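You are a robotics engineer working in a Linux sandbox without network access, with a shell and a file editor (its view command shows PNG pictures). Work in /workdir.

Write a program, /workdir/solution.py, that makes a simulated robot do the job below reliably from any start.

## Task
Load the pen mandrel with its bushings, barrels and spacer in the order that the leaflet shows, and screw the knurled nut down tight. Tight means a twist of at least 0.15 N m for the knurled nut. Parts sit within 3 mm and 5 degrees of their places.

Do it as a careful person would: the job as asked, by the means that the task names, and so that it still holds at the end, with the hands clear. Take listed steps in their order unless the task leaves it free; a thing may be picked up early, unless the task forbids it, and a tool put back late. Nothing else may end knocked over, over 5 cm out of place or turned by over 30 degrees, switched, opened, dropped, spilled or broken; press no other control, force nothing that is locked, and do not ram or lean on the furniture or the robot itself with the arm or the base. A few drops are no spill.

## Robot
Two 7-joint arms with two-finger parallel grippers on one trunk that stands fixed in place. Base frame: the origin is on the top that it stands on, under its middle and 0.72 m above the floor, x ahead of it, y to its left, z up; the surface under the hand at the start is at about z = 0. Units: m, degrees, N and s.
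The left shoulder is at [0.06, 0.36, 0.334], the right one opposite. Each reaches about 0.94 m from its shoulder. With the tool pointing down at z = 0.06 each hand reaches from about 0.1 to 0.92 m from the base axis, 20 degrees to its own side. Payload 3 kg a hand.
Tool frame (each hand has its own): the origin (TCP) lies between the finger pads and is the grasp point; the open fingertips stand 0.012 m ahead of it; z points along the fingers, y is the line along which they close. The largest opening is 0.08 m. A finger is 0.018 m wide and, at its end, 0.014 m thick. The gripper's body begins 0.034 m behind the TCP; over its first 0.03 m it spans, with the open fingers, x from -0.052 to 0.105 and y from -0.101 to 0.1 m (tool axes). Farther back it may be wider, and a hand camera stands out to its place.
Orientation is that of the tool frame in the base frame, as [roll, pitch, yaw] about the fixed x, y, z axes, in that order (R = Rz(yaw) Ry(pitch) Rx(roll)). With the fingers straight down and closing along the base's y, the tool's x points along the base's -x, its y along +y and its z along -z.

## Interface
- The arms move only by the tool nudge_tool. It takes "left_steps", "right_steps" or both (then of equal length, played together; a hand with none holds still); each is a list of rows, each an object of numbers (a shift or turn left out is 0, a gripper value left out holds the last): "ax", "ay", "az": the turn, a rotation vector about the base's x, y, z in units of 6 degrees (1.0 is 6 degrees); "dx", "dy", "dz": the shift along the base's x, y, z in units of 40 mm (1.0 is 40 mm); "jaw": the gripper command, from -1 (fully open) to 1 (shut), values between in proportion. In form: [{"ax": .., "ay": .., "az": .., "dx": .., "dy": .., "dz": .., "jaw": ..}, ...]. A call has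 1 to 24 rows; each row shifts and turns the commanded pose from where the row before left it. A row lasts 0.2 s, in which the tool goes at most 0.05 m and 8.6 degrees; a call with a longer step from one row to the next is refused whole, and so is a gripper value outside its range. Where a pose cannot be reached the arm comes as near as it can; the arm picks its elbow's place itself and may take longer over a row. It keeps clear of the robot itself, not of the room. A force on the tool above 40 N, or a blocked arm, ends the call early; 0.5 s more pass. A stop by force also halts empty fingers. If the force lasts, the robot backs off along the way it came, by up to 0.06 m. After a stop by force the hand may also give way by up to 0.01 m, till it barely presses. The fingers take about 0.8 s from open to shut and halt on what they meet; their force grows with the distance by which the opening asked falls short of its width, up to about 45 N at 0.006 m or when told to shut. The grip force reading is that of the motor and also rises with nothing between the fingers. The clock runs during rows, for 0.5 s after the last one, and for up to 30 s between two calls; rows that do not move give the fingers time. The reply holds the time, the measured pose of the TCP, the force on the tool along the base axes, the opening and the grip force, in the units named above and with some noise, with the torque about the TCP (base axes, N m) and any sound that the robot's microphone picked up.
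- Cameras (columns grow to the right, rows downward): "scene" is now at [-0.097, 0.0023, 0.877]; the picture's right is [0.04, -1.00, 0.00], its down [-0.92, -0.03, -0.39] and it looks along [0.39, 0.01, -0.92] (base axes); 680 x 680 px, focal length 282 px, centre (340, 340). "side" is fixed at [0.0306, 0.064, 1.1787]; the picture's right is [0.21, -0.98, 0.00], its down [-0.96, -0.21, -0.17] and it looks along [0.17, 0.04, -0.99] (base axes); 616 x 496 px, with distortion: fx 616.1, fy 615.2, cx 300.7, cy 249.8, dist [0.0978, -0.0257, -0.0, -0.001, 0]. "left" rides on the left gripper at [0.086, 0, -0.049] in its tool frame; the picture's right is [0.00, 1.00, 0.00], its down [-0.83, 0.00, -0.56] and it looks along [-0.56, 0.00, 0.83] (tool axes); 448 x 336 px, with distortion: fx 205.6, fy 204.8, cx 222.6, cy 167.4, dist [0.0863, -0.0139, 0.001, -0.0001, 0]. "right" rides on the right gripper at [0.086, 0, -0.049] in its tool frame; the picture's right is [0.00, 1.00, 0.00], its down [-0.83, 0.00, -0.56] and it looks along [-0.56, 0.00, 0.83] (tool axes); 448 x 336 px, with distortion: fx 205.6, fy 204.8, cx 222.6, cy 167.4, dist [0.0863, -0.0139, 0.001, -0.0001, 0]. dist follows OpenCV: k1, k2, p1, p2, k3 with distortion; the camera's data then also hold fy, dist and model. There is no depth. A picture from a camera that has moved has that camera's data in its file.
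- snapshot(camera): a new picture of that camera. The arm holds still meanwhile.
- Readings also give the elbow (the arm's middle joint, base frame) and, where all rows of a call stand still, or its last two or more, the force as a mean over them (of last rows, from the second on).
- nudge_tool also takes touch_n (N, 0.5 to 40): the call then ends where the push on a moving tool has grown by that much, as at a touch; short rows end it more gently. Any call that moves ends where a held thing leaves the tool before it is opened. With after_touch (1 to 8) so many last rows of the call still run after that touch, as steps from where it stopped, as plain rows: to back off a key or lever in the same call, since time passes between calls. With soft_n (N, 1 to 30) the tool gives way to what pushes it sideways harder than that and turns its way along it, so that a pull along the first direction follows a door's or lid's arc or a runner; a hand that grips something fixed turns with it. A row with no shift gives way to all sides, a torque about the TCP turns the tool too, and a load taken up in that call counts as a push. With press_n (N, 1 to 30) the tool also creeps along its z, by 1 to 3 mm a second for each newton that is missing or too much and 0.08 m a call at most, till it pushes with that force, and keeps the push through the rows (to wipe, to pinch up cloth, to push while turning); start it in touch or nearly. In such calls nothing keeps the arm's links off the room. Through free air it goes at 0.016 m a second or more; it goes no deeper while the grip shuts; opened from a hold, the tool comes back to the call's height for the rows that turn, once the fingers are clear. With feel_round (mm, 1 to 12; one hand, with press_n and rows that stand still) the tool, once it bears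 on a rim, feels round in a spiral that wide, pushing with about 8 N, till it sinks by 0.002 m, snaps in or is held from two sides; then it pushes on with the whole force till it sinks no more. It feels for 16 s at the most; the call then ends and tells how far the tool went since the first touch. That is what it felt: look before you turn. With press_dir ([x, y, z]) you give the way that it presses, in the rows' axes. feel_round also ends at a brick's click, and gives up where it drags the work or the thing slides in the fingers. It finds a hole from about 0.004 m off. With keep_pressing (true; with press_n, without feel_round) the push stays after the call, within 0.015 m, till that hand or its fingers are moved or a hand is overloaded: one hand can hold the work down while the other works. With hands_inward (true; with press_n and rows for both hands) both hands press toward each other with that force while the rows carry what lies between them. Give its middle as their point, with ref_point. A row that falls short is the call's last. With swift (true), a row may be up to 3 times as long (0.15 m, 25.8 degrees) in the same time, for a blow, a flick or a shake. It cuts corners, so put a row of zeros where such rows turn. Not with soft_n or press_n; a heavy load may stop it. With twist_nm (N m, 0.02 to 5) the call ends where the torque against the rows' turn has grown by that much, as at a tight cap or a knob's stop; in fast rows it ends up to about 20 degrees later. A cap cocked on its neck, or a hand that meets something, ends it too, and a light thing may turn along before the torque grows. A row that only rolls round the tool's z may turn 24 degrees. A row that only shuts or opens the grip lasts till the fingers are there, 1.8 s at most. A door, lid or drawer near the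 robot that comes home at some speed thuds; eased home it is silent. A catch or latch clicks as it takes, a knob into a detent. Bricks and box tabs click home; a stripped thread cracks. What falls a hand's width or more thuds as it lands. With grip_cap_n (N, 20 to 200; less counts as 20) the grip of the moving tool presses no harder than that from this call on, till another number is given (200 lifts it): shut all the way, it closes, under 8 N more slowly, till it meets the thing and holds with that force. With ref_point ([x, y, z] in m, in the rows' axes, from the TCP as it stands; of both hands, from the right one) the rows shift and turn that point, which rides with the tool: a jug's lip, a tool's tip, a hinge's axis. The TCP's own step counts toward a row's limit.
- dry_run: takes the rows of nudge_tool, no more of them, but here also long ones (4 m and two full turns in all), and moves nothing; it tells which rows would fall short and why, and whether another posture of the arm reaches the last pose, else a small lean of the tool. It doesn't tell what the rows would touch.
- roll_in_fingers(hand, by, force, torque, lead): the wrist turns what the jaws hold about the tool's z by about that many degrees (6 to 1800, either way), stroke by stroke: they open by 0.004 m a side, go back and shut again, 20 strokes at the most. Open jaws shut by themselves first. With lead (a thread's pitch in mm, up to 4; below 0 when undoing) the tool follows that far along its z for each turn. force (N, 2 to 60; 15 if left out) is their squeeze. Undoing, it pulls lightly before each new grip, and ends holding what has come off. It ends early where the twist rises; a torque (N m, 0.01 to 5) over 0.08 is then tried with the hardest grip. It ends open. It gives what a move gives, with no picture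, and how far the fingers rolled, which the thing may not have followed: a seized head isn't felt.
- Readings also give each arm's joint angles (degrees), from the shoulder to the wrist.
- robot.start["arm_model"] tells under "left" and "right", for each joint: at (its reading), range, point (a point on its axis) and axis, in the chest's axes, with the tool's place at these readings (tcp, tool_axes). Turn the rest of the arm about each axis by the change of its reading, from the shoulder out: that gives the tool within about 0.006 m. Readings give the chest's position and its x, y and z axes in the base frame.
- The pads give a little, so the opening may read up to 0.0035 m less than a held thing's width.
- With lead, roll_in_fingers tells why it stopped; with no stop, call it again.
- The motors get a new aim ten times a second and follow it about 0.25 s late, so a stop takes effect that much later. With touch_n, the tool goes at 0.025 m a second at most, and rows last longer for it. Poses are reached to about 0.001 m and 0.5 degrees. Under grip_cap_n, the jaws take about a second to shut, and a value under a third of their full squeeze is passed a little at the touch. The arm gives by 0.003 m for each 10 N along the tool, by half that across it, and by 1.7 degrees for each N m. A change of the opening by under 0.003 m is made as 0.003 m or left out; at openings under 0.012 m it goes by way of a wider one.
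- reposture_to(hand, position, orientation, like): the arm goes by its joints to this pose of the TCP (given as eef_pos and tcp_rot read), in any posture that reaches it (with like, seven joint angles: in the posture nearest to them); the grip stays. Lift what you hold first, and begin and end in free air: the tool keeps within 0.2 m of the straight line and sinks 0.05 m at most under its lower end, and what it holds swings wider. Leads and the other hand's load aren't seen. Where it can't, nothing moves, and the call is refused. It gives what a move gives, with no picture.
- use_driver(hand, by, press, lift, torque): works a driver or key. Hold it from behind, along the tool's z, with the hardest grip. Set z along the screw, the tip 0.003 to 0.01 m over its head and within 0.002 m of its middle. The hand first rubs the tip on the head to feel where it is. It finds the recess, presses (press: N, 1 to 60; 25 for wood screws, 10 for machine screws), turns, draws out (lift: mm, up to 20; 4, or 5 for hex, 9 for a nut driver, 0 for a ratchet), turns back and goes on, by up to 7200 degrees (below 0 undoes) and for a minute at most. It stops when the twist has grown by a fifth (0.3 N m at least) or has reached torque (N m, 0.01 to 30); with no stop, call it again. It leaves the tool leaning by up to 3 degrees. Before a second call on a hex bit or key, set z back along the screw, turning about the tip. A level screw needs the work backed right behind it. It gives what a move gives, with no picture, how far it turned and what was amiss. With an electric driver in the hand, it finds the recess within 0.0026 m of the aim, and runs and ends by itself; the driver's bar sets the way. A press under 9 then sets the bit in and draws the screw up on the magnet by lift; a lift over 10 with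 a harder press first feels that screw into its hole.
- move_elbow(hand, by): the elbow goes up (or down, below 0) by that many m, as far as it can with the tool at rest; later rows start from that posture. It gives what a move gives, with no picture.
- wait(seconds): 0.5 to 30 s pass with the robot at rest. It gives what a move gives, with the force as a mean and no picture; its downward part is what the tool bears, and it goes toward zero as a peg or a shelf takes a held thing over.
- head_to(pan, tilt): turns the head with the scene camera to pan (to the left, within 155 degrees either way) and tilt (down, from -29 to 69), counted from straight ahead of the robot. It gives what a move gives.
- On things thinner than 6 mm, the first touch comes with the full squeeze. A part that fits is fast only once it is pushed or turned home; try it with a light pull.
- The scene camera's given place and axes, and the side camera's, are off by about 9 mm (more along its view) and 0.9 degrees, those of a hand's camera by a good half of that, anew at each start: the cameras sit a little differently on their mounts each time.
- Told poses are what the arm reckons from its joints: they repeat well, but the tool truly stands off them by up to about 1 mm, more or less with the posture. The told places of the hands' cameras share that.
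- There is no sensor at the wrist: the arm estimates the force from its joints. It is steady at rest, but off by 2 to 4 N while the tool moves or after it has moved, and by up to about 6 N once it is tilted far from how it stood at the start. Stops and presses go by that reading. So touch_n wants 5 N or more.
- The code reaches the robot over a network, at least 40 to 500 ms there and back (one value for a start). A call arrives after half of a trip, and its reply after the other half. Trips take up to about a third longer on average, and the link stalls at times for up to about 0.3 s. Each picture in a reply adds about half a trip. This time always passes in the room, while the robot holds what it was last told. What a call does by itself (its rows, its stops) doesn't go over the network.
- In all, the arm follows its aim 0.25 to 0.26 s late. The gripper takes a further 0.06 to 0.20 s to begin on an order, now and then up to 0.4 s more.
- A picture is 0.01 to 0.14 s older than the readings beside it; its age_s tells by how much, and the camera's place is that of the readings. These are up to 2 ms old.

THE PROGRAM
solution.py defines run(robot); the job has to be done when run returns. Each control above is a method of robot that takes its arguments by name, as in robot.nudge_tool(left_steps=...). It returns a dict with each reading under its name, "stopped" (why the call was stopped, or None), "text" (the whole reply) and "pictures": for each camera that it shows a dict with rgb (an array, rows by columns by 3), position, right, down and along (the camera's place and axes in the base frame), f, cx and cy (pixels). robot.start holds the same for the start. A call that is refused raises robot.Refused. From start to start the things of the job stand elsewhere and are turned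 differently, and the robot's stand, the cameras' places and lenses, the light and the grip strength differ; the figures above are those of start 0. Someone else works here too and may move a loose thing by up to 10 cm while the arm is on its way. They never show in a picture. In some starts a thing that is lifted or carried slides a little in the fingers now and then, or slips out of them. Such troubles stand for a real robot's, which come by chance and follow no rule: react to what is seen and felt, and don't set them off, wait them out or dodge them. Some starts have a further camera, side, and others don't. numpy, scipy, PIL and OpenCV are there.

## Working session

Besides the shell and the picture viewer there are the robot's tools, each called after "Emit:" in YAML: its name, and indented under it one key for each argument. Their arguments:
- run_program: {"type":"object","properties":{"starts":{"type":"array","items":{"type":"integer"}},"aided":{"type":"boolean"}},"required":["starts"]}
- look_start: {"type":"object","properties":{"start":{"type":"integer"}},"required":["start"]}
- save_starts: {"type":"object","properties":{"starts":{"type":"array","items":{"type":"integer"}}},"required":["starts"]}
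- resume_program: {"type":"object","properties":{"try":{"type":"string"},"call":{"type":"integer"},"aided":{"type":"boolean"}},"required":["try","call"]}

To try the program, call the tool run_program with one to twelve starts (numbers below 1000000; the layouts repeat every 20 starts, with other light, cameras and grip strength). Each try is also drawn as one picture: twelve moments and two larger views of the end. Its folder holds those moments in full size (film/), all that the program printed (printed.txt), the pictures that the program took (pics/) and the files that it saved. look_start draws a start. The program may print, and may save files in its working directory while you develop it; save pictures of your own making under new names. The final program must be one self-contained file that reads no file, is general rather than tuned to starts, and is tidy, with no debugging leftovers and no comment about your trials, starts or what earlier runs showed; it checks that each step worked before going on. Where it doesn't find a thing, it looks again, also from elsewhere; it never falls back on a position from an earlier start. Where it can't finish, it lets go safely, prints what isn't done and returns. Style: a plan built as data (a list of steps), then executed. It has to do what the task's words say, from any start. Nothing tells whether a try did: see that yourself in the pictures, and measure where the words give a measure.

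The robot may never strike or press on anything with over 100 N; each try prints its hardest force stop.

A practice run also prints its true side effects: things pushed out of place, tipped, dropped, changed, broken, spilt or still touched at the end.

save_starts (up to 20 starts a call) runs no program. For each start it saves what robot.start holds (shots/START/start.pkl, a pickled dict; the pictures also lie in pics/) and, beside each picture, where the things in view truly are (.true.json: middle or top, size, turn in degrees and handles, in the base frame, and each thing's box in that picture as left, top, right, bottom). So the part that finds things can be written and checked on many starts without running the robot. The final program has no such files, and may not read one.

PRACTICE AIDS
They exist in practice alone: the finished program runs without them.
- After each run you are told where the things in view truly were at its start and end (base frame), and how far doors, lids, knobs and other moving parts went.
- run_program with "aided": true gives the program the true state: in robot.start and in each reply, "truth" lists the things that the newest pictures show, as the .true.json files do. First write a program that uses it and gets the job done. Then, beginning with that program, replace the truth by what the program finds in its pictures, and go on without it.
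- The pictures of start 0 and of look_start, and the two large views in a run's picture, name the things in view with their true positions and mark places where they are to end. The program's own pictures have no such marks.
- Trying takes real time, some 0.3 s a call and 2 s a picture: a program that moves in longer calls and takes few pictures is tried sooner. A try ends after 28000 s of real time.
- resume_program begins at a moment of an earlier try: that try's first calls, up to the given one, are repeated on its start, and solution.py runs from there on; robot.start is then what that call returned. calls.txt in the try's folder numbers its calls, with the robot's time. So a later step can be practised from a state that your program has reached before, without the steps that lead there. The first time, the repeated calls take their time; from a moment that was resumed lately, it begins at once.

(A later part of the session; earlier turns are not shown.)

```bash
cd /workdir; kill 6126; sed -n 1,330p src/50_job.py
```

```text
# ------------------------------------------------------------------------------------------
# The job
# ------------------------------------------------------------------------------------------

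ORDER = (STEEL, WALNUT, BRASS, MAPLE, STEEL, SPACER, NUT)       # as the leaflet shows it
LOWEST_AT_ROD = 0.160                                           # lower down, the rod meets the palm
NEAR_LOOKS = ((0.15, 0.0), (0.35, 0.0), (0.35, 0.25), (0.18, 0.20))     # on the left, and mirrored
FAR_LOOKS = ((0.30, 0.45), (0.52, 0.42), (0.52, 0.20), (0.0, 0.16), (0.30, 0.65), (0.08, 0.58))
NUT_START = ROD_TOP - 0.002                                     # where the nut meets the thread
NUT_GRIP = 0.195                                                # the pads cover the nut all its way down
STROKE = -35.0 * np.arange(1, 8)                                # the stops of one stroke on the nut
TIGHT = 0.15                                                    # N m
OUTLINE_CONTRAST = 0.13                                         # a part shows more, the bare rod less
PECKS = [(0, 0)] + [(radius * np.cos(angle), radius * np.sin(angle)) for radius, count in ((0.0013, 6), (0.0026, 12))
                    for angle in np.arange(count) * 2 * np.pi / count]


class Job:
    def __init__(self, robot):
        self.link = Link(robot)
        self.arms = [Arm(self.link, "left"), Arm(self.link, "right")]
        self.loader = None      # the arm that works at the rod
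        self.at_rod = False     # whether a part has been brought over the rod and may be on it
        self.foot = None        # [x, y, yaw] of the mandrel
        self.leaflet = None     # [x, y, yaw] of the leaflet's lower edge
        self.parts = []         # the loose parts
        self.loaded = []        # the kinds on the rod, from below
        self.held = None        # the part in the fingers
        self.views = []         # the views from which the cameras were calibrated
        self.aimed = None       # the arm and the pose of the reach under way
        self.failed = []        # the reaches that did not work

    # -- getting about ---------------------------------------------------------------------

    @property
    def rod(self):
        return self.foot * [1, 1, 0]

    @property
    def seat(self):
        return COLLAR_TOP + sum(kind.height for kind in self.loaded)

    def other(self, arm):
        return self.arms[arm is self.arms[0]]

    def facing(self, arm, points):
        outward = points[..., :2] - arm.chain.shoulder[:2]
        return np.degrees(np.arctan2(outward[..., 1], outward[..., 0]))

    def mandrel(self, loaded):
        """The foot, the rod and the parts on it, as obstacles."""
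        axes, seat = turn(UP, self.foot[2]), COLLAR_TOP
        shapes = [box(self.rod + FOOT[2] / 2 * UP, FOOT, axes), capsule(self.rod, self.rod + (COLLAR_TOP - 0.008) * UP, 0.009),
                  capsule(self.rod, self.rod + (ROD_TOP - 0.003) * UP, 0.004)]
        for kind in loaded:
            shapes.append(box(self.rod + (seat + kind.height / 2) * UP, [kind.width, kind.width, kind.height], axes))
            seat += kind.height
        return shapes

    def room(self, arm):
        """What this arm must keep clear of, but for the mandrel and the parts; the other arm is parked."""
        other = self.other(arm)
        return (CAMERA_POST + WALL_AND_SHELF + arm.chain.stand() + other.chain.stand()
                + other.chain.body(other.parked) + [leaflet_obstacle(self.leaflet)])

    def obstacles(self, arm, but=None, loaded=None):
        parts = [part.obstacle for part in self.parts if part is not but]
        return self.room(arm) + self.mandrel(loaded or self.loaded) + parts

    def plan(self, arm, poses, merits, opening, obstacles, detour=True):
        """The best reach of an arm to one of these poses, directly or by a detour."""
        twist = np.abs(poses[:, 3] - self.facing(arm, poses))
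        merits = merits - 0.01 * twist
        for failed_arm, pose in self.failed:
            merits = merits - 12 * (failed_arm is arm) * (np.abs(poses - pose) < [0.02, 0.02, 0.02, 25, 15]).all(1)
        usable = np.flatnonzero(twist < 205)
        poses = poses[usable]
        task = (poses, backed_off(poses, np.maximum(poses[:, 2], TRAVEL_HEIGHT)), merits[usable], opening,
                obstacles + self.arms[0].chain.keep_out() + self.arms[1].chain.keep_out())
        reaches = find_reaches(arm.chain, arm.joints, arm.pose, *task)[:1]
        if detour and not (reaches and reaches[0].merit > -10):
            reaches += [replace(reach, merit=reach.merit - 3, detour=True)
                        for reach in find_reaches(arm.chain, arm.midway_posture, arm.midway, *task)]
        best = max(reaches, key=lambda reach: reach.merit, default=None)
        return best and replace(best, choice=usable[best.choice])

    def go(self, arm, reach):
        """Bring an arm to a reach's hover pose, with the other arm out of the way."""
        self.park(self.other(arm))
        if reach.detour:
            self.withdraw(arm, arm.midway, arm.midway_posture)
        self.aimed = arm, reach.pose
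        arm.travel(reach.hover, reach.posture)

    def check_way(self, arm, way, obstacles):
        if arm.gaps_along(way, obstacles).min() < 0:
            raise Trouble(f"the {arm.side} hand's way is not free")

    def rise(self, arm):
        """Bring a hand up from wherever it has stopped: straight off the rod, else by the freest slant."""
        if arm.position[2] < TRAVEL_HEIGHT - 0.005:
            goals = [backed_off(arm.pose, TRAVEL_HEIGHT, slant) for slant in ((0,) if self.at_rod else (0.5, 0, 1))]
            arm.move(max(goals, key=lambda goal: np.minimum(arm.gaps_along([goal], self.obstacles(arm)), 0.002).sum()))

    def withdraw(self, arm, pose, posture):
        """Bring an arm to a pose in the open, if need be by the way that it came."""
        while arm.trail and not self.plan(arm, pose[None], 0, arm.opening, self.obstacles(arm), detour=False):
            arm.retrace()
        arm.travel(pose, posture)

    def park(self, arm):
        if arm.trail:
            self.withdraw(arm, arm.parking, arm.parked)
            arm.trail.clear()

    def park_both(self):
        for arm in self.arms:
            arm.travel(arm.parking, arm.parked)
            arm.trail.clear()

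    # -- finding things --------------------------------------------------------------------

    def find_mandrel(self):
        for pan, tilt in ((0, 65), (20, 60), (-20, 60)):
            self.link.call("head_to", pan=pan, tilt=tilt)
            view = View(self.link.call("snapshot", camera="scene")["pictures"]["scene"])
            self.foot, self.leaflet = find_foot(view), find_leaflet([view])
            if self.foot is not None and self.leaflet is not None:
                self.loader = min(self.arms, key=lambda arm: abs(np.linalg.norm((self.rod - arm.chain.shoulder)[:2]) - 0.48))
                return
        raise Trouble("the mandrel or the leaflet is not to be seen")

    def calibrate(self):
        """See the foot from several sides with each hand; this gives the cameras' mounts and the rod's place."""
        self.views = []
        for arm in (self.other(self.loader), self.loader):
            facing, views = self.facing(arm, self.rod), []
            for side, opening in ((-110, 0.08), (-20, 0.05), (70, 0.03), (160, 0.05)):
                poses = np.array([[*(self.rod + heading(facing) * out)[:2], TRAVEL_HEIGHT, facing + side + off, tilt]
                                  for out in (0, 0.04, 0.08) for off in range(-30, 31, 10) for tilt in (0, 10)])
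                merits = (-100 * np.linalg.norm(poses[:, :2] - self.rod[:2], axis=1)
                          - 0.1 * np.abs(poses[:, 3] - facing - side) - 0.2 * poses[:, 4])
                reach = self.plan(arm, poses, merits, 0.08, grown(self.obstacles(arm), 0.015))
                if reach:
                    self.go(arm, reach)
                    arm.set_opening(opening)
                    views.append(arm.look())
            self.fit_mount(arm, views)
            views += self.scan(arm, NEAR_LOOKS)
            self.fit_mount(arm, views)
            self.views += [(arm, view) for view in views]

    def fit_mount(self, arm, views):
        """Fit an arm's camera to its views, and take the places of the foot and the leaflet from them."""
        fit = fit_camera(views, self.foot) if views else None
        if fit is None:
            raise Trouble(f"the {arm.side} hand's camera does not show the mandrel's foot well")
        arm.mount, self.foot = fit
        views = [view.remount(arm.mount) for view in views] + [view for _, view in self.views]
        leaflet = find_leaflet(views, self.leaflet, (0.006, 0.008, 2), (8, 13, 5))
        self.leaflet = self.leaflet if leaflet is None else leaflet

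    def study(self, arm, view, more=()):
        arm.bench = view.study(self.room(arm) + self.mandrel(self.loaded) + list(more), arm.bench).bench
        return view

    def look(self, arm):
        return self.study(arm, arm.look())

    def scan(self, arm, points):
        """Views of these points on the bench, mirrored to the arm's side, as far as it can give them."""
        views = []
        for x, y in points:
            poses = np.array([[x, y * arm.chain.mirror, 0, yaw, tilt]
                              for yaw in range(-240, 241, 30) for tilt in (30, 20, 10, 0)], float)
            camera, along = tool_axes(poses) @ arm.camera_place, tool_axes(poses) @ arm.camera_axes[:, 2]
            poses[:, :3] += along * ((TRAVEL_HEIGHT + camera[:, 2:]) / along[:, 2:]) - camera
            reach = self.plan(arm, poses, 0.1 * poses[:, 4], 0.08, self.obstacles(arm))
            if reach:
                self.go(arm, reach)
                arm.set_opening(0.08)
                views.append(self.look(arm))
        return views

    def missing(self):
        """The kinds of the loose parts whose places are not known."""
        return list((Counter(ORDER[len(self.loaded):]) - Counter(part.kind for part in self.parts)).elements())

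    def update(self, views):
        """Bring the list of loose parts up to date with these views."""
        self.parts = find_parts(views, grid([0.27, 0], [0.40, 0.75], 0.002, 0.01), ORDER[len(self.loaded):], self.parts)

    def look_closer(self, sightings):
        """Seek what is missing close beside the known parts, and on the mandrel's foot."""
        for on_foot in (False, True):
            if self.missing():
                for arm, view in sightings:
                    view.study(self.room(arm) + self.mandrel(self.loaded)[on_foot:] + [part.obstacle for part in self.parts], arm.bench)
                points = grid(self.rod, FOOT[:2] / 2, 0.002, FOOT[2] + 0.01) if on_foot else grid([0.27, 0], [0.40, 0.75], 0.002, 0.01)
                self.parts += find_parts([view for _, view in sightings], points, self.missing(), [])
        for arm, view in sightings:
            self.study(arm, view)

    def find_all(self):
        self.update([self.study(arm, view) for arm, view in self.views])
        self.look_closer(self.views)
        self.seek(lambda: not self.missing())

    def seek(self, found):
        """Look over the bench, ever farther afield, till what is sought is found."""
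        sightings = []
        first = self.aimed[0] if self.aimed else self.loader
        for arm, points in ((first, NEAR_LOOKS), (self.other(first), NEAR_LOOKS), (self.other(first), FAR_LOOKS), (first, FAR_LOOKS)):
            if found():
                return
            sightings += [(arm, view) for view in self.scan(arm, points)]
            self.update([view for _, view in sightings])
            self.look_closer(sightings)
        if not found():
            raise Trouble(f"not to be seen: {', '.join(kind.name for kind in self.missing())}")

    def follow(self, part, views):
        """The part as these views show it, if the last of them shows that it is still there."""
        self.update(views if fit_part(part, views[-1:], 0.006).score > LEAST_SCORE else views[-1:])
        for seen in self.parts:
            if seen.kind is part.kind and seen.lean == part.lean and np.linalg.norm(seen.centre - part.centre) < 0.007:
                if part.lean != 90 or abs(wrap(seen.yaw - part.yaw, 360 if part.kind.hub else 180)) < 30:
                    return seen
        raise Trouble(f"the {part.kind.name} is not as it was last seen")

    # -- handling parts --------------------------------------------------------------------

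    def best_take(self, part, for_rod, loaded=None):
        """The best way for either hand to take a part, if there is one; the rod is loaded as it is or as told."""
        best = None
        for cramped in (False, True):
            grasps = grasps_on(part, cramped)
            for arm in (self.loader, self.other(self.loader)):
                fit = grasps.for_rod & for_rod & (arm is self.loader)
                merits = grasps.merits - 12 * (for_rod & ~fit) - 3 * (arm is not self.loader)
                if best is None or best.reach.merit < merits.max():
                    reach = self.plan(arm, grasps.poses, merits, grasps.opening, self.obstacles(arm, part, loaded))
                    if reach and (best is None or reach.merit > best.reach.merit):
                        best = Take(part, arm, reach, grasps.opening, grasps.tilts[reach.choice], fit[reach.choice])
            if best and best.reach.merit > -16 - 10 * for_rod:
                break
        return best

    def pick(self, take):
        """Take a part, looking at it on the way down, and lift it."""
        part, arm, reach, opening = take.part, take.arm, take.reach, take.opening
        self.go(arm, reach)
        arm.set_opening(opening)
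        pose, views = reach.pose.copy(), []
        for gap in (0.09, 0.035, 0):
            views.append(self.look(arm))
            seen = self.follow(part, views)
            pose[:2] += (seen.centre - part.centre)[:2]
            pose[3] += wrap(seen.yaw - part.yaw, 90) if part.kind.square or part.lean == 90 else 0
            part = seen
            halt = backed_off(pose, max(pose[2], 2 * part.centre[2] - part.floor) + gap) if gap else pose
            self.check_way(arm, [halt, pose], self.obstacles(arm, part))
            guard = dict(touch_n=12) if reach.clearance < 0.012 or not gap else {}
            arm.move(halt, pace=None if gap else 0.01, **guard)
        arm.set_opening(0)
        self.parts.remove(part)
        if abs(arm.opening - part.kind.width + 0.001) > 0.002:
            arm.set_opening(opening)
            raise Trouble(f"what the fingers shut on is not the {part.kind.name}")
        self.held, arm.pace = Hold(arm, part), CARRYING_PACE
        arm.move(backed_off(pose, TRAVEL_HEIGHT))

    def check_hold(self):
        if self.held.lost or self.held.has_slid():
            raise Trouble(f"the {self.held.kind.name} has moved in the fingers")

    def free_spots(self, arm):
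        """Places on the bench with much room round them, from which the loading hand can take a part."""
        spots = grid([0.29, self.rod[1] / 2], [0.16, 0.3], 0.02).reshape(-1, 3)
        tall = self.room(self.loader) + self.mandrel(ORDER)
        gap = np.min([distance(spots + height * UP, tall) for height in (0.02, 0.06, 0.11, 0.2)], axis=0)
        gap = np.minimum(gap, distance(spots + 0.01 * UP, [part.obstacle for part in self.parts]) * 1.8)
        merit = np.minimum(gap, 0.13) - 0.05 * np.linalg.norm(spots - self.rod, axis=1)
        for worker in {arm, self.loader}:
            off = np.abs(np.linalg.norm((spots - worker.chain.shoulder)[:, :2], axis=1) - 0.46)
            merit -= np.maximum(off - 0.08, 0) + 0.02 * off
        chosen = []
        for _ in range(20):
            spot = spots[merit.argmax()]
            merit[np.linalg.norm(spots - spot, axis=1) < 0.045] = -np.inf
            poses = np.array([[*spot[:2], lowest_tcp(0), yaw, 0] for yaw in range(-240, 241, 20)])
            reach = self.plan(self.loader, poses, 0, 0.04, self.obstacles(self.loader, loaded=ORDER))
            chosen += [spot] if reach and reach.merit > -8 else []
            if len(chosen) == 4:
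                break
        return chosen

    def choose_spot(self, tilt):
        """A free spot for what the hand holds, and the reach to it; a part that will not stand upright
        there has to lie so that it is good to take again."""
        hold, arm = self.held, self.held.arm
        spots, yaws = self.free_spots(arm), np.arange(-330, 331, 15.0)
        poses = np.reshape([hold.resting(spot, yaw, tilt) for spot in spots for yaw in yaws], (-1, 5))
        merits, choices = -3.0 * np.repeat(np.arange(len(spots)), len(yaws)), []
        for _ in range(5):
            reach = self.plan(arm, poses, merits, hold.kind.width + FINGER_ROOM, grown(self.obstacles(arm), 0.005))
            if reach is None:
                break
            part = hold.let_fall(reach.pose)
            again = self.best_take(part, False) if part.lean else None
            choices.append((reach.merit + (again.reach.merit if again else -100), spots[reach.choice // len(yaws)], reach))
            if not part.lean or (again and again.reach.merit > -27):
                break
            merits = merits - 30 * (np.abs(wrap(poses[:, 3] - reach.pose[3])) < 35)
        if not choices:
            raise Trouble(f"there is no free spot for the {hold.kind.name}")
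        return max(choices, key=lambda choice: choice[0])[1:]

    def put_down(self, tilt):
        """Put what the hand holds on a free spot, with the tool at this tilt."""
        hold, arm = self.held, self.held.arm
        spot, reach = self.choose_spot(tilt)
        self.go(arm, reach)
        arm.move(backed_off(reach.pose, reach.pose[2] + 0.035))
        hold.has_slid()
        pose = hold.resting(spot, *reach.pose[3:])
        arm.try_move(pose, pace=0.005, touch_n=8)
        self.let_go()
```

```bash
cd /workdir; sed -n 330,600p src/50_job.py
```

```text
        self.let_go()
        self.parts.append(hold.let_fall(pose))
        arm.move(backed_off(pose, pose[2] + 0.06), pace=0.02)
        views = [self.look(arm)]
        arm.move(reach.hover)
        self.update(views + [self.look(arm)])

    def let_go(self):
        self.held.arm.set_opening(self.held.kind.width + FINGER_ROOM)
        self.held.arm.pace, self.held = EMPTY_PACE, None

    def make_room(self):
        """Move parts away from the rod that would be hard to take once it is loaded."""
        for kind in KINDS:
            stack = ORDER[:len(ORDER) - 1 - ORDER[::-1].index(kind)]
            near = [part for part in self.parts if part.kind is kind and np.linalg.norm((part.centre - self.rod)[:2]) < 0.11]
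            for part in near[:1] if len(near) < 2 else near[1:]:
                later = self.best_take(part, False, stack)
                if later is None or later.reach.merit < -16:
                    now = self.best_take(part, False)
                    if now and (later is None or now.reach.merit > later.reach.merit + 4):
                        self.pick(now)
                        self.put_down(now.tilt)

    def fetch(self, kind):
        """Bring a part of this kind over the rod, upright in the loading hand."""
        for _ in range(5):
            self.seek(lambda: any(part.kind is kind for part in self.parts))
            parts = [part for part in self.parts if part.kind is kind]
            takes = [self.best_take(part, True) for part in parts]
            if not any(takes):
                takes = [self.best_take(other, False) for other in self.parts if other not in parts
                         and any(np.linalg.norm(other.centre - part.centre) < 0.13 for part in parts)]
            if not any(takes):
                raise Trouble(f"neither hand reaches the {kind.name}")
            take = max(filter(None, takes), key=lambda take: take.reach.merit)
            self.pick(take)
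            if take.for_rod and self.carry_to_rod(take.tilt):
                return
            self.put_down(take.tilt)
        raise Trouble(f"the {kind.name} could not be brought within reach")

    # -- at the rod ------------------------------------------------------------------------

    def reach_for_rod(self, yaw_step, tilt=0, centre=(0, 0, 0)):
        """A reach that brings this point of the loading tool on to the rod, if there is one."""
        arm, yaws = self.loader, self.foot[2] + np.arange(-360, 361, yaw_step)
        poses = np.array([[*self.rod[:2], LOWEST_AT_ROD, yaw, tilt] for yaw in yaws])
        poses[:, :2] -= (tool_axes(poses) @ centre)[:, :2]
        return self.plan(arm, poses, -0.03 * np.abs(yaws - self.facing(arm, self.rod)), 0.04, self.room(arm))

    def carry_to_rod(self, tilt):
        """Carry the held part over the rod, a barrel square with the foot; tells whether there was a way."""
        self.check_hold()
        reach = self.reach_for_rod(90 if self.held.kind.square else 15, tilt, self.held.centre)
        if reach:
            self.at_rod = True
            self.go(self.loader, reach)
            self.check_hold()
        return bool(reach)

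    def aim_at_rod(self, target):
        """Bring the held part's lower end just over the rod's top, always from above, which takes up the joints' play."""
        for _ in range(4):
            miss = (target - self.held.tip) * [1, 1, 0]
            drop = self.held.tip[2] - (ROD_TOP + 0.004)
            if np.linalg.norm(miss) < 0.0003 and abs(drop) < 0.0015:
                break
            lift = max(0.010 - drop, 0.0)
            stopped = self.loader.shift([lift * UP] + [miss / 2] * 2 + [-(lift + drop) / 4 * UP] * 4, touch_n=12)
            if stopped:
                raise Trouble(f"the {self.held.kind.name} did not get over the rod: {stopped}")

    def thread_on(self):
        """Feel the held part on to the rod."""
        for offset in PECKS:
            self.aim_at_rod(self.rod + turn(UP, self.loader.pose[3])[:, :2] @ offset)
            self.loader.sink(0.010, pace=0.002, touch_n=10)
            self.check_hold()
            if self.held.tip[2] < ROD_TOP - 0.004:
                return
        raise Trouble(f"the {self.held.kind.name} does not go on to the rod")

    def is_on_rod(self, kind, height):
        """Look from the side, and in doubt from other sides, whether a part sits on the rod at this height."""
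        arm, contrasts = self.loader, []
        yaws = self.facing(arm, self.rod) + np.arange(-195, 196, 15)
        level = max(height + kind.height / 2 + 0.05, 0.11)
        poses = np.array([[*(self.rod - 0.08 * heading(yaw))[:2], level, yaw, 0] for yaw in yaws])
        merits = -0.03 * np.abs(yaws - yaws.mean())
        for _ in range(3):
            reach = self.plan(arm, poses, merits, 0.08, self.obstacles(arm, loaded=self.loaded + [kind]))
            if reach is None:
                raise Trouble("there is no room to look at the rod")
            merits = merits - 20 * (np.abs(wrap(yaws - reach.pose[3])) < 40)
            self.go(arm, reach)
            arm.set_opening(0.08)
            arm.move(reach.pose)
            contrasts.append(outline_on_rod(self.look(arm), kind, self.rod + height * UP))
            arm.move(reach.hover)
            if abs(np.mean(contrasts) - OUTLINE_CONTRAST) > 0.05:
                break
        return np.mean(contrasts) > OUTLINE_CONTRAST

    def load(self, kind):
        """Put a part on the rod, unless it has slid on to it already, and see that it has gone down to its seat."""
        arm = self.loader
        if not (self.at_rod and self.is_on_rod(kind, self.seat)):
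            self.at_rod = False
            self.fetch(kind)
            self.thread_on()
            arm.sink(min(self.held.tip[2] - self.seat + 0.002, arm.position[2] - LOWEST_AT_ROD), pace=0.005, touch_n=12)
            self.let_go()
            arm.sink(arm.position[2] - TRAVEL_HEIGHT, pace=0.03)
            if not self.is_on_rod(kind, self.seat):
                raise Trouble(f"the {kind.name} is not in its seat")
        self.loaded.append(kind)
        self.at_rod = False

    # -- the nut ---------------------------------------------------------------------------

    def wind_back(self, height):
        """Turn the loading hand back over the rod, till a stroke lies in the middle of its wrist's range."""
        arm = self.loader
        sense = np.sign(arm.chain.forward(arm.joints)[3][6, 2])
        yaw = arm.pose[3] + sense * (arm.chain.limits[6].mean() - arm.joints[6]) - STROKE[-1] / 2
        pose = np.r_[self.rod[:2], height, yaw, 0]
        self.check_way(arm, [pose], self.room(arm))
        arm.move(pose)

    def stroke(self):
        """Turn the gripped nut clockwise down the rod; gives the twist that was felt against it at each stop."""
        arm, twists = self.loader, []
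        offset, yaw = arm.aim[0] - self.rod, arm.pose[3]
        self.check_way(arm, [arm.pose + [0, 0, 0, STROKE[-1], 0]], self.room(arm))
        for angle in STROKE:
            arm.move(np.r_[self.rod + turn(UP, angle) @ offset + PITCH * angle / 360 * UP, yaw + angle, 0])
            twists.append(arm.twist)
        return twists

    def start_nut(self):
        """Press the nut lightly on the rod, turn it, and try with a light pull whether the thread has caught."""
        arm = self.loader
        if self.at_rod and self.is_on_rod(NUT, NUT_START):
            return
        self.at_rod = False
        self.fetch(NUT)
        self.wind_back(TRAVEL_HEIGHT)
        self.check_hold()
        self.aim_at_rod(self.rod)
        arm.sink(0.012, pace=0.002, touch_n=8)
        arm.sink(0.001)
        self.stroke()
        height = arm.position[2]
        arm.sink(-0.004)
        if self.held.lost or arm.position[2] > height + 0.0015:
            raise Trouble("the nut has not caught the thread")
        arm.sink(0.003)
        self.let_go()
        arm.sink(arm.position[2] - TRAVEL_HEIGHT, pace=0.03)

    def tighten(self):
        """Run the nut down stroke by stroke under the hardest grip, till it is tight, and see that it is home.

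        A single reading of the twist is rough, so each stop is averaged over the last four strokes."""
        arm, twists, idle = self.loader, [], []
        reach = self.reach_for_rod(15)
        if reach is None:
            raise Trouble("there is no way to the nut")
        self.go(arm, reach)
        arm.set_opening(NUT.width + FINGER_ROOM)
        self.wind_back(TRAVEL_HEIGHT)
        while len(twists) < 4 or np.mean(twists[-4:], axis=0).max() - np.mean(idle) < TIGHT:
            if len(twists) == 16:
                raise Trouble("the nut does not get tight")
            self.wind_back(NUT_GRIP)
            idle.append(arm.twist)
            arm.set_opening(0)
            if abs(arm.opening - NUT.width + 0.001) > 0.002:
                raise Trouble("what the fingers shut on is not the nut")
            twists.append(self.stroke())
            arm.set_opening(NUT.width + FINGER_ROOM)
            idle.append(arm.twist)
        height = nut_height(arm.look().study([], arm.bench), self.rod)
        arm.sink(arm.position[2] - TRAVEL_HEIGHT, pace=0.03)
        if height is None or abs(height - self.seat) > 0.002:
            raise Trouble("the nut is not down on the spacer")
        self.loaded.append(NUT)
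        self.at_rod = False

    # -- troubles and the end --------------------------------------------------------------

    def recover(self):
        """Get the hands up and empty after a trouble, and look what has become of things."""
        arm = self.aimed[0] if self.aimed else None
        if arm is None:
            return
        self.link.call("wait", seconds=2)
        if self.held and self.held.lost:
            self.let_go()
        elif not self.held:
            self.failed.append(self.aimed)
            if arm.reading("finger_force") > 5:
                arm.set_opening(min(arm.opening + 0.014, 0.08))
        self.rise(arm)
        if self.held:
            self.put_down(arm.pose[4])
        elif arm.bench is not None:
            self.update([self.look(arm)])

    def clear_away(self):
        for arm in self.arms:
            self.park(arm)

    def give_up(self):
        """Put down what is held, at worst right below the hand, and take the hands away."""
        with suppress(Exception):
            self.recover()
        with suppress(Exception):
            if self.held:
                arm = self.held.arm
                arm.sink(arm.position[2] - FINGERTIP, touch_n=8)
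                self.let_go()
                arm.sink(arm.position[2] - TRAVEL_HEIGHT)
            self.clear_away()


@dataclass(frozen=True)
class Step:
    title: str
    action: object
    arguments: tuple = ()
    attempts: int = 4


PLAN = [
    Step("park the arms", Job.park_both),
    Step("find the mandrel and the leaflet", Job.find_mandrel),
    Step("calibrate the hands' cameras", Job.calibrate),
    Step("find the parts", Job.find_all),
    Step("make room round the rod", Job.make_room, attempts=14),
    *[Step(f"load the {kind.name}", Job.load, (kind,), attempts=14) for kind in ORDER[:-1]],
    Step("start the nut on the thread", Job.start_nut, attempts=14),
    Step("screw the nut down tight", Job.tighten, attempts=3),
    Step("take the hands clear", Job.clear_away),
]


def carry_out(job, step):
    """Try a step till it has worked; tells whether it did."""
    for attempt in range(step.attempts):
        try:
            if attempt:
                job.recover()
            step.action(job, *step.arguments)
            return True
        except Exception as trouble:
            print(f"Could not {step.title}: {trouble}.")
    return False


def run(robot):
    job = Job(robot)
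    for index, step in enumerate(PLAN):
        if not carry_out(job, step):
            job.give_up()
            print("Not done:", "; ".join(step.title for step in PLAN[index:]) + ".")
            return
    print("The mandrel is loaded and the nut is tight.")
```

```bash
cd /workdir; cat src/20_view.py src/25_scene.py src/27_calib.py src/30_parts.py
```

```text
# ------------------------------------------------------------------------------------------
# Pictures
# ------------------------------------------------------------------------------------------

FINGER_BOXES = [(0.006, 0.0, [0.020, 0.014, 0.022]), (0.012, -0.014, [0.022, 0.019, 0.016]),
                (0.016, -0.035, [0.024, 0.026, 0.030])]     # how far out, how far along, size


def camera_axes(picture):
    return Rotation.from_matrix(np.array([picture["right"], picture["down"], picture["along"]]).T).as_matrix()


class View:
    """A picture and its camera. A hand's camera is placed by the hand's reading and its mount."""

    def __init__(self, picture, arm=None):
        self.rgb = picture["rgb"].astype(np.float32)
        red, green, blue = np.moveaxis(np.log(self.rgb + 8), -1, 0)
        self.light, self.redness, self.yellowness = (red + green + blue) / 3, red - green, green - blue
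        self.size = np.array(self.rgb.shape[1::-1])
        self.focal = np.array([picture["f"], picture.get("fy", picture["f"])])
        self.middle = np.array([picture["cx"], picture["cy"]])
        self.distortion = np.array(picture.get("dist", np.zeros(5)), float)
        self.place, self.axes = np.array(picture["position"], float), camera_axes(picture)
        self.fingers = []
        if arm:
            self.tcp, self.tool, self.opening = arm.position, self.axes @ arm.camera_axes.T, arm.opening
            self.fingers = [box(self.tcp + self.tool @ [0, side * (self.opening / 2 + out), z], size, self.tool)
                            for side in (1, -1) for out, z, size in FINGER_BOXES]
            self.told = self.tcp + self.tool @ arm.camera_place, self.axes
            self.remount(arm.mount)

    def remount(self, mount):
        """Shift and turn the camera from its told place, in its own axes."""
        place, axes = self.told
        self.place, self.axes = place + axes @ mount[:3], axes @ Rotation.from_rotvec(mount[3:]).as_matrix()
        return self

    def project(self, points):
        local = np.reshape(points - self.place, (-1, 3)) @ self.axes
        x, y = local.T[:2] / np.maximum(local[:, 2], 1e-3)
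        k1, k2, p1, p2, k3 = self.distortion
        r2 = np.minimum(x * x + y * y, 3.0)
        gain = 1 + r2 * (k1 + r2 * (k2 + r2 * k3)) + 2 * (p2 * x + p1 * y)
        pixels = np.stack([x * gain + r2 * p2, y * gain + r2 * p1], -1) * self.focal + self.middle
        return pixels.reshape(np.shape(points)[:-1] + (2,))

    def shows(self, pixels, margin=2):
        return ((pixels > margin) & (pixels < self.size - 1 - margin)).all(-1)

    def sees(self, points):
        """Which points lie in the picture and are not hidden by the camera's own fingers."""
        return self.shows(self.project(points)) & ~hidden(self.place, points, self.fingers)

    def study(self, obstacles, bench=None):
        """Work out the layers in which parts are sought: the colours against the bench's, and where
        the picture is clear of the fingers and of these obstacles."""
        pixels = np.stack(np.meshgrid(*[np.arange(1.5, length, 4) for length in self.size]), -1)
        flat = cv2.undistortPoints((pixels.reshape(-1, 1, 2) - self.middle) / self.focal, np.eye(3), self.distortion)
        rays = np.dstack([flat.reshape(pixels.shape), np.ones(pixels.shape[:2])]) @ self.axes.T
        ground = self.place + rays * (self.place[2] - 0.003) / np.maximum(-rays[..., 2:], 0.1)
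        clear = ~hidden(self.place, ground, self.fingers + grown(obstacles, 0.003))
        colours = np.dstack([self.light, self.redness, self.yellowness])
        on_bench = colours[2::4, 2::4][clear & (distance(ground, [BENCH]) < 0.01)]
        self.bench = np.median(on_bench, axis=0) if bench is None or (obstacles and len(on_bench) > 1000) else bench
        clear = cv2.resize(clear.astype(np.float32), self.size, interpolation=cv2.INTER_LINEAR)
        self.layers = np.dstack([cv2.GaussianBlur(colours - self.bench, (0, 0), 0.5), np.float32(clear > 0.7)])
        return self


def hidden(eye, points, obstacles):
    """Which points have an obstacle between them and the eye."""
    rays = np.reshape(points - eye, (-1, 3))
    blocked = np.zeros(len(rays), bool)
    for obstacle in obstacles:
        centre, axes, half, radius = obstacle
        origin, local = (eye - centre) @ axes, rays @ axes + 1e-12
        sides = np.copysign(half + radius, local)
        enter, leave = np.maximum(((-sides - origin) / local).max(1), 0), np.minimum(((sides - origin) / local).min(1), 1)
        near = np.flatnonzero((enter < leave) & ~blocked)
        inside = eye + rays[near] * np.linspace(enter[near], leave[near], 7)[1:-1, :, None]
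        blocked[near] = distance(inside, [obstacle]).min(0) < 1e-6
    return blocked.reshape(np.shape(points)[:-1])


def sample(image, pixels):
    """The image's values at an array of pixels [column, row]; outside the image they are 0."""
    flat = np.reshape(pixels, (-1, 2))
    sheet = np.zeros((len(flat) // 512 + 1, 512, 2), np.float32)
    sheet.reshape(-1, 2)[:len(flat)] = flat
    values = cv2.remap(image, sheet, None, cv2.INTER_LINEAR).reshape((-1,) + image.shape[2:])
    return values[:len(flat)].reshape(np.shape(pixels)[:-1] + image.shape[2:])


def grid(centre, half, step, z=0.0):
    """Points of a level rectangle, with x along the first axis and y along the second."""
    along, across = [np.arange(-round(extent / step), round(extent / step) + 1) * step for extent in np.broadcast_to(half, 2)]
    return np.stack(np.broadcast_arrays(centre[0] + along[:, None], centre[1] + across, z), -1)


def search(score, start, steps, counts, rounds=3):
    """The best-scoring values on a grid round the start, then on ever finer grids round the best."""
    best, steps = np.array(start, float), np.array(steps, float)
    for _ in range(rounds):
        axes = [value + step * np.arange(-count, count + 1) for value, step, count in zip(best, steps, counts)]
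        trials = np.stack(np.meshgrid(*axes), -1).reshape(-1, len(best))
        scores = np.concatenate([score(batch) for batch in np.array_split(trials, 1 + len(trials) // 500)])
        best, steps, counts = trials[scores.argmax()], steps / 2.5, np.minimum(counts, 2)
    return best, scores.max()


def frame(width, length, inset, count=12):
    """Points round a rectangle about the origin, that far inside its edges."""
    along = np.linspace(-0.45, 0.45, count)
    return np.concatenate([np.c_[0 * along + side * (width / 2 - inset), along * length] for side in (1, -1)]
                          + [np.c_[along * width, 0 * along + side * (length / 2 - inset)] for side in (1, -1)])


def standing_out(view, image, inside, outside):
    """How much higher the image is at the inside points than at the outside ones."""
    inner, outer = view.project(inside), view.project(outside)
    step = sample(image, inner) - sample(image, outer)
    return np.mean(step * view.shows(inner) * view.shows(outer), -1)


def placed(points, places):
    """Points of a thing's own frame in the base frame, for each place [x, y, yaw] of the thing."""
    return points @ np.swapaxes(turn(UP, places[..., 2]), -1, -2) + places[..., None, :] * [1, 1, 0]


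def find_foot(view, start=(0.27, 0.0, 0.0), steps=(0.01, 0.01, 15), counts=(22, 45, 6)):
    """The rough place [x, y, yaw] of the mandrel's foot, a wooden slab on the green bench."""
    bench = grid(start, 0.18, 0.01)
    bench = np.median(sample(view.redness, view.project(bench[view.sees(bench)])))
    wood = cv2.GaussianBlur(np.clip((view.redness - bench) / 0.4, 0, 1), (0, 0), 1)
    rings = [np.pad(frame(*FOOT[:2], inset * steps[0], 6), ((0, 0), (0, 1)), constant_values=FOOT[2]) for inset in (1.2, -1.4)]
    place, score = search(lambda places: standing_out(view, wood, *[placed(ring, places) for ring in rings]),
                          start, steps, counts, 4)
    return place if score > 0.5 else None


def find_leaflet(views, start=(0.47, 0.0, 0.0), steps=(0.012, 0.015, 4), counts=(10, 32, 7)):
    """The place [x, y, yaw] of the lower edge of the leaflet, a white card that leans back."""
    slope = turn([0, 1, 0], LEAFLET_LEAN)
    rings = [(frame(LEAFLET_LENGTH, LEAFLET_WIDTH, inset) + [LEAFLET_LENGTH / 2, 0]) @ slope.T[[2, 1]]
             for inset in (0.006, -0.006)]
    whites = [cv2.GaussianBlur(np.log(cv2.morphologyEx(view.rgb.min(2), cv2.MORPH_CLOSE, np.ones((5, 5))) + 8), (0, 0), 1)
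              for view in views]
    place, score = search(lambda places: sum(standing_out(view, white, *[placed(ring, places) for ring in rings])
                                             for view, white in zip(views, whites)), start, steps, counts)
    return place if score > 0.25 else None


def leaflet_obstacle(place):
    axes = turn(UP, place[2]) @ turn([0, 1, 0], LEAFLET_LEAN)
    return box(place * [1, 1, 0] + axes @ [0.06, 0, LEAFLET_LENGTH / 2], [0.12, LEAFLET_WIDTH, LEAFLET_LENGTH], axes, 0.004)


# ------------------------------------------------------------------------------------------
# Calibration: where a hand's camera sits, from its finger pads and the mandrel's foot
# ------------------------------------------------------------------------------------------

PAD_FRONT, PAD_TOP = 0.0088, -0.0062                # a pad's faces, in the tool frame
PAD_FRONT_WIDTH, PAD_TOP_WIDTH = 0.0095, 0.0080


def pad_edges(view):
    """The edges between the dark pads and the light fingers, as pairs of end points."""
    front, top = view.opening / 2 + PAD_FRONT_WIDTH, view.opening / 2 + PAD_TOP_WIDTH
    edges = np.array([[[PAD_FRONT, front, 0.006], [PAD_FRONT, front, -0.004]],
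                      [[0.006, top, PAD_TOP], [-0.006, top, PAD_TOP]]])
    return view.tcp + np.concatenate([edges[:, ::-1], edges * [1, -1, 1]]) @ view.tool.T


def foot_edges(place):
    """The upper edges of the foot, as pairs of end points."""
    corners = placed(np.array([[1, 1, 2], [-1, 1, 2], [-1, -1, 2], [1, -1, 2]]) * FOOT / 2, place)
    following = np.roll(corners, -1, 0)
    return np.stack([0.92 * corners + 0.08 * following, 0.08 * corners + 0.92 * following], 1)


def along_edges(view, edges):
    """Pixels along each edge, and the way to its right in the picture."""
    fractions = np.linspace(0, 1, 10)[:, None]
    pixels = view.project(edges[..., :1, :] * (1 - fractions) + edges[..., 1:, :] * fractions)
    onward = np.gradient(pixels, axis=-2)
    return pixels, onward[..., ::-1] * [-1, 1] / (np.linalg.norm(onward, axis=-1, keepdims=True) + 1e-9)


def snap(view, image, edges, reach):
    """Where the image falls most steeply across each edge: pixels, their normals and the drop there."""
    pixels, normals = along_edges(view, edges)
    offsets = np.arange(-reach, reach + 0.01, 0.1)
    profiles = sample(image, pixels[..., None, :] + offsets[:, None] * normals[..., None, :])
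    slopes = -10 * gaussian_filter1d(uniform_filter1d(profiles, 3, 1, mode="nearest"), 6, order=1, mode="nearest")
    best = offsets[slopes.argmax(-1)]
    return pixels + best[..., None] * normals, normals, slopes.max(-1) * view.shows(pixels) * (np.abs(best) < reach - 0.3)


def fit_camera(views, foot):
    """The mount of the camera that took these views, and the foot's place; None if they don't fit."""
    def pads_stand_out(shifts):
        total = 0
        for view in views:
            pixels, normals = along_edges(view, pad_edges(view) - (shifts @ view.axes.T)[:, None, None])
            sides = [sample(-view.light, pixels + step * normals) for step in (-8, -2.5, 2.5)]
            total = total + np.minimum(np.minimum(sides[0], sides[1]) - sides[2], 0.8).mean((1, 2))
        return total

    def misses(values):
        result = [values[3:6] * 60]
        for view, (pads, sides) in zip(views, found):
            view.remount(values[:6])
            for edges, (pixels, normals, weights) in ((pad_edges(view), pads), (foot_edges(values[6:]), sides)):
                result.append((np.sum((along_edges(view, edges)[0] - pixels) * normals, -1) * weights).ravel())
        return np.concatenate(result)

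    for view in views:
        view.remount(np.zeros(6))
    mount = np.r_[search(pads_stand_out, np.zeros(3), [0.002] * 3, [8] * 3)[0], 0, 0, 0]
    places = [find_foot(view.remount(mount), foot, [0.005, 0.005, 6], [12, 12, 3]) for view in views]
    if sum(place is not None for place in places) < 3:
        return None
    views, places = zip(*[(view, place) for view, place in zip(views, places) if place is not None])
    values = np.r_[mount, np.median(places, axis=0)]
    for reach in (5, 3, 2, 2):
        found = []
        for view in views:
            view.remount(values[:6])
            edges = foot_edges(values[6:])
            outline = np.cross(edges[:, 1] - edges[:, 0], view.place - edges[:, 0])[:, 2] > 0
            *pads, pad_drop = snap(view, -view.light, pad_edges(view), reach)
            *sides, side_drop = snap(view, view.redness, edges, reach)
            found.append([(*pads, 0.4 * (pad_drop > 0.1)), (*sides, (side_drop > 0.05) & outline[:, None] & view.sees(edges).all(1)[:, None])])
        fit = least_squares(misses, values, loss="soft_l1", f_scale=0.3, x_scale=[1e-3] * 8 + [0.3])
        values = fit.x
    misfit = np.abs(fit.fun[fit.fun != 0])
    return (values[:6], values[6:]) if len(misfit) > 120 and np.median(misfit) < 0.3 else None


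# ------------------------------------------------------------------------------------------
# Finding the parts
# ------------------------------------------------------------------------------------------

@dataclass(eq=False)
class Part:
    """A loose part. Its lean is 0 when it stands, 90 when its top points along its yaw, 180 on its head."""
    kind: Kind
    centre: np.ndarray
    yaw: float = 0.0
    lean: float = 0.0
    score: float = 0.0

    @property
    def axes(self):
        return turn(UP, self.yaw) @ turn([0, 1, 0], self.lean)

    @property
    def floor(self):
        """The height of what it rests on."""
        return self.centre[2] - self.kind.underside(self.axes[:, 2])

    @property
    def obstacle(self):
        return box(self.centre, [self.kind.width, self.kind.width, self.kind.height], self.axes)


def prism_edges(width, low, high, sides):
    """A prism's lower, upper and upright edges, each as its ends and the normals of the faces that meet in it."""
    normals = heading(np.arange(sides) * 360 / sides)
    before = np.roll(normals, 1, 0)
    corners = (normals + before) * width / 2 / (1 + normals[0] @ before[0])
    following, up = np.roll(corners, -1, 0), np.tile(UP, (sides, 1))
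    return [np.stack(edge, 1) for edge in ((corners + low * UP, following + low * UP, normals, -up),
                                           (corners + high * UP, following + high * UP, normals, up),
                                           (corners + low * UP, corners + high * UP, normals, before))]


@cache
def shape_of(kind):
    """In a part's own frame: pieces of its edges [middle, extent, normal, other normal] and
    points of its skin [point, normal]."""
    half, sides = kind.height / 2, 4 if kind.square else 14
    edges = prism_edges(kind.width, kind.hub - half, half, sides)
    rims = prism_edges(BORE, -half, half, 8)[:2] + prism_edges(HUB_WIDTH, -half, half, 10)[:bool(kind.hub)]
    edges = np.concatenate(edges + [rim[:, [0, 1, 3, 3]] for rim in rims])
    pieces = []
    for a, b, *normals in edges:
        count = int(np.linalg.norm(b - a) / 0.0075) + 1
        pieces += [[a + (b - a) * (i + 0.5) / count, (b - a) / count, *normals] for i in range(count)]
    around = heading(np.arange(0, 360, 90 if kind.square else 45))
    skin = ([[out * (kind.width + BORE) / 4 + end * half * UP, end * UP] for out in around for end in (1, -1)]
            + [[out * kind.width / 2 + along * half * UP, out] for out in around for along in (-0.4, 0.4)])
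    return np.array(pieces), np.array(skin)


CONTRAST_WEIGHTS = np.float32([1, 2.5, 1.5])    # of lightness, redness and yellowness


def edge_evidence(view, centres, pieces, reach):
    """For each placing: the contrast across its edges and the tint just outside its outline, with weights."""
    points = centres[:, None] + pieces[:, :, 0]
    smooth = np.abs(np.sum(pieces[0, :, 2] * pieces[0, :, 3], -1) - 0.9) < 0.05
    one, other = np.einsum("hpk,hpnk->nhp", view.place - points, pieces[:, :, 2:]) > 0
    starts, ends = view.project(points - pieces[:, :, 1] / 2), view.project(points + pieces[:, :, 1] / 2)
    middles, lengths = (starts + ends) / 2, np.linalg.norm(ends - starts, axis=-1) + 1e-6
    outward = (ends - starts)[..., ::-1] * [-1, 1] / lengths[..., None]
    outward *= np.sign(np.sum(outward * (middles - view.project(centres)[:, None]), -1, keepdims=True))
    step = max(0.9, reach * view.focal[0] / np.linalg.norm(view.place - centres[0]))
    inner, outer, beyond = [sample(view.layers, middles + out * outward) for out in (-step, step, step + 1.5)]
    clear = inner[..., 3] * outer[..., 3]
    contrast = np.sqrt((inner - outer)[..., :3] ** 2 @ CONTRAST_WEIGHTS ** 2)
    tint = np.sqrt(beyond[..., 1:3] ** 2 @ CONTRAST_WEIGHTS[1:] ** 2)
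    return [(clear * np.log1p(contrast / 0.15), lengths * np.where(smooth, one ^ other, one | other) * (0.15 + 0.85 * clear)),
            (np.minimum(tint, 0.35), lengths * (one ^ other) * beyond[..., 3])]


def face_evidence(view, kind, centres, skin, bores):
    """For each placing: how far what faces upward is from the kind's colour, and how far an upright
    bore is from being dark, with weights."""
    spots = centres[:, None] + skin[:, :, 0]
    seen = sample(view.layers, view.project(spots))
    facing = np.einsum("hpk,hpk->hp", view.place - spots, skin[:, :, 1]) > 0
    weights = facing * seen[..., 3] * np.maximum(skin[:, :, 1, 2], 0)
    miss = np.sum(((seen[..., :3] - kind.colour) / kind.colour_spread) ** 2, -1)
    mouth = sample(view.layers, view.project(centres + bores * np.sign(bores[:, 2:]) * kind.height / 2))
    return [(np.log1p(miss / 2) - 1, weights),
            (np.clip(mouth[:, :1] - seen[..., 0] + 0.2, 0, 0.6), weights * mouth[:, 3:] * (np.abs(bores[:, 2:]) > 0.7))]


def likeness(kind, centres, axes, views, reach):
    """How well parts with these centres and axes fit the views, their edges to within the reach.
    A true part scores 1 or more."""
    pieces, skin = [(shape.reshape(-1, 3) @ np.swapaxes(axes, -1, -2)).reshape((-1,) + shape.shape) for shape in shape_of(kind)]
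    sums = sum(np.array([[np.sum(values * weights, 1), weights.sum(1)] for values, weights in
                         edge_evidence(view, centres, pieces, reach) + face_evidence(view, kind, centres, skin, axes[..., 2])])
               for view in views)
    contrast, tint, miscolour, pale_bore = sums[:, 0] / (sums[:, 1] + [[5], [1], [0.5], [0.5]])
    return contrast - tint - 0.3 * miscolour - 1.2 * pale_bore - 0.2


def best_views(views, point, count=3):
    """The views that show a point from near and from above, the best first."""
    ring = point + 0.009 * heading(np.arange(0, 360, 45))
    merits = [(view.place[2] / np.linalg.norm(view.place - point) ** 2, sample(view.layers, view.project(ring))[:, 3].mean(), view)
              for view in views if np.linalg.norm((view.place - point)[:2]) < min(0.3, 1.8 * view.place[2])]
    return [view for merit, clear, view in sorted(merits, key=lambda m: -m[0] * m[1]) if clear > 0.7][:count]


def fit_part(part, views, span, turns=False):
    """The part moved by up to the span, and if told so turned at will, to where it fits the views best."""
    def score(reach):
        return lambda places: likeness(part.kind, np.c_[places[:, :2], np.full(len(places), part.centre[2])],
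                                       turn(UP, places[:, 2]) @ turn([0, 1, 0], part.lean), views, reach)

    period = (360 if part.kind.hub else 180) if 0 < part.lean < 180 else 90 * part.kind.square
    step, yaw_step = (0.004, 12) if span > 0.01 else (0.002, 12 if part.kind.square else 22.5)
    count, yaw_count = int(np.ceil(span / step)), int(np.ceil(period / yaw_step / 2)) if turns else int(period > 0)
    place, value = search(score(0.7 * step), [*part.centre[:2], part.yaw], [step, step, yaw_step], [count, count, yaw_count], 1)
    while step > 0.0004 and value > 0.4:
        step, yaw_step = step / 2.5, yaw_step / 2.5
        place, value = search(score(max(0.7 * step, 0.0006)), place, [step, step, yaw_step], [2, 2, 2 * (period > 0)], 1)
    return replace(part, centre=np.r_[place[:2], part.centre[2]], yaw=place[2], score=value)


def oddness(view):
    """How much each pixel differs from its surroundings."""
    window = 2 * int(0.04 * view.focal[0] / view.place[2] / 4) + 1
    small = np.uint8(np.clip(view.layers[2::4, 2::4, :3] * view.layers[2::4, 2::4, 3:] * 80 + 128, 0, 255))
    around = cv2.resize((np.float32(cv2.medianBlur(small, window)) - 128) / 80, view.size)
    return np.sqrt((view.layers[..., :3] - around) ** 2 @ CONTRAST_WEIGHTS ** 2)


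def find_spots(views, points):
    """The points of a grid, 2 mm apart, at which something small stands out in the views; the clearest first."""
    total = weight = 0.0
    for view in views:
        pixels = view.project(points)
        clear = sample(view.layers, pixels)[..., 3] * (view.place[2] / np.linalg.norm(points - view.place, axis=-1)) ** 3
        total, weight = total + clear * np.minimum(sample(oddness(view), pixels), 0.8), weight + clear
    total, weight = [cv2.GaussianBlur(layer, (0, 0), 1.6) for layer in (total, weight)]
    odd = cv2.GaussianBlur(total / (weight + 0.15), (0, 0), 1.2)
    peaks = (odd == maximum_filter(odd, 9)) & (odd > 0.17)
    return points[peaks][np.argsort(-odd[peaks])]


def guesses_at(spot, floor, kinds, views):
    """Parts of each kind and in each posture that might be at a spot, fitted to the views."""
    views = best_views(views, spot)
    if not views:
        return []
    patch = grid(spot, 0.004, 0.002, spot[2])
    colour = np.median([sample(view.layers, view.project(patch)) for view in views], axis=(0, 1, 2))
    guesses = []
    for kind in kinds:
        if np.linalg.norm(((colour[:3] - kind.colour) / kind.colour_spread)[1:]) < 3.2:
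            for lean in (0, 90, 180)[:2 + bool(kind.hub)]:
                rest = np.r_[spot[:2], floor + (kind.width if lean == 90 else kind.height) / 2]
                guesses.append(fit_part(Part(kind, rest, 0, lean), views, (0.028 if lean else 0.016) if kind.square else 0.006, True))
    return guesses


LEAST_SCORE, UNSEEN_SCORE, KNOWN_BONUS, STANDING_BONUS = 0.7, 1.1, 0.25, 0.08


def find_parts(views, points, wanted, known):
    """The loose parts of the wanted kinds: those known before, where the views bear them out or
    don't show their places, and those newly seen at the points of a grid."""
    ranked = []
    for part in known:
        others = grown([other.obstacle for other in known if other is not part], 0.005)
        showing = [view for view in best_views(views, part.centre) if not hidden(view.place, part.centre, others)]
        part = fit_part(part, showing, 0.004) if showing else part
        ranked.append((part.score + KNOWN_BONUS / len(showing) ** 2 if showing else UNSEEN_SCORE, part))
    for spot in find_spots(views, points):
        if not any(part.score > 1.25 and distance(spot, [part.obstacle]) < 0.002 for _, part in ranked[len(known):]):
            ranked += [(guess.score + STANDING_BONUS * (guess.lean == 0), guess)
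                       for guess in guesses_at(spot, spot[2] - 0.010, set(wanted), views)]
    places = []     # for each place, the best guess of all and the best of each kind
    for rank, part in sorted(ranked, key=lambda entry: -entry[0]):
        core = part.centre + np.outer([-0.3, 0, 0.3], part.axes[:, 2]) * part.kind.height
        eyes = [] if part in known else [view.place for view in best_views(views, part.centre)]
        taken = [guesses for leader, guesses in places if distance(core, [leader.obstacle]).min() < part.kind.width / 4]
        if taken:
            taken[0].setdefault(part.kind, (rank, part))
        elif not eyes or not all(hidden(eye, part.centre, grown([leader.obstacle for leader, _ in places], 0.005)) for eye in eyes):
            places.append((part, {part.kind: (rank, part)}))
    gains = np.array([[max(guesses.get(kind, [0])[0] - LEAST_SCORE, 0) for _, guesses in places] for kind in wanted])
    return [places[place][1][wanted[slot]][1] for slot, place in zip(*linear_sum_assignment(gains, maximize=True))
            if gains[slot, place] > 0]


def outline_on_rod(view, kind, lower_end):
    """The contrast at the fainter of the two flanks that a part would show on the rod in a view from the side."""
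    across = np.cross(UP, view.place - lower_end)
    offsets = np.arange(kind.width / 2 - 0.002, kind.width / 2 * (1.42 if kind.square else 1) + 0.0021, 0.0005)
    line = lower_end + np.linspace(0.002, kind.height - 0.001, 12)[:, None] * UP
    points = line + np.multiply.outer([offsets, -offsets], across / np.linalg.norm(across))[:, :, None]
    colours = sample(view.layers, view.project(points))[..., :3]
    contrast = np.sqrt((colours[:, 4:] - colours[:, :-4]) ** 2 @ CONTRAST_WEIGHTS ** 2)
    return np.median(contrast, axis=2).max(1).min()


def nut_height(view, rod):
    """The height of the nut's lower end on the rod, from a view close by; None if the view doesn't show it."""
    centre, score = search(lambda centres: likeness(NUT, centres, np.tile(np.eye(3), (len(centres), 1, 1)), [view], 0.0007),
                           rod + ROD_TOP * UP, [0.001] * 3, [2, 2, 9], 2)
    return centre[2] - NUT.height / 2 if score > LEAST_SCORE else None
```

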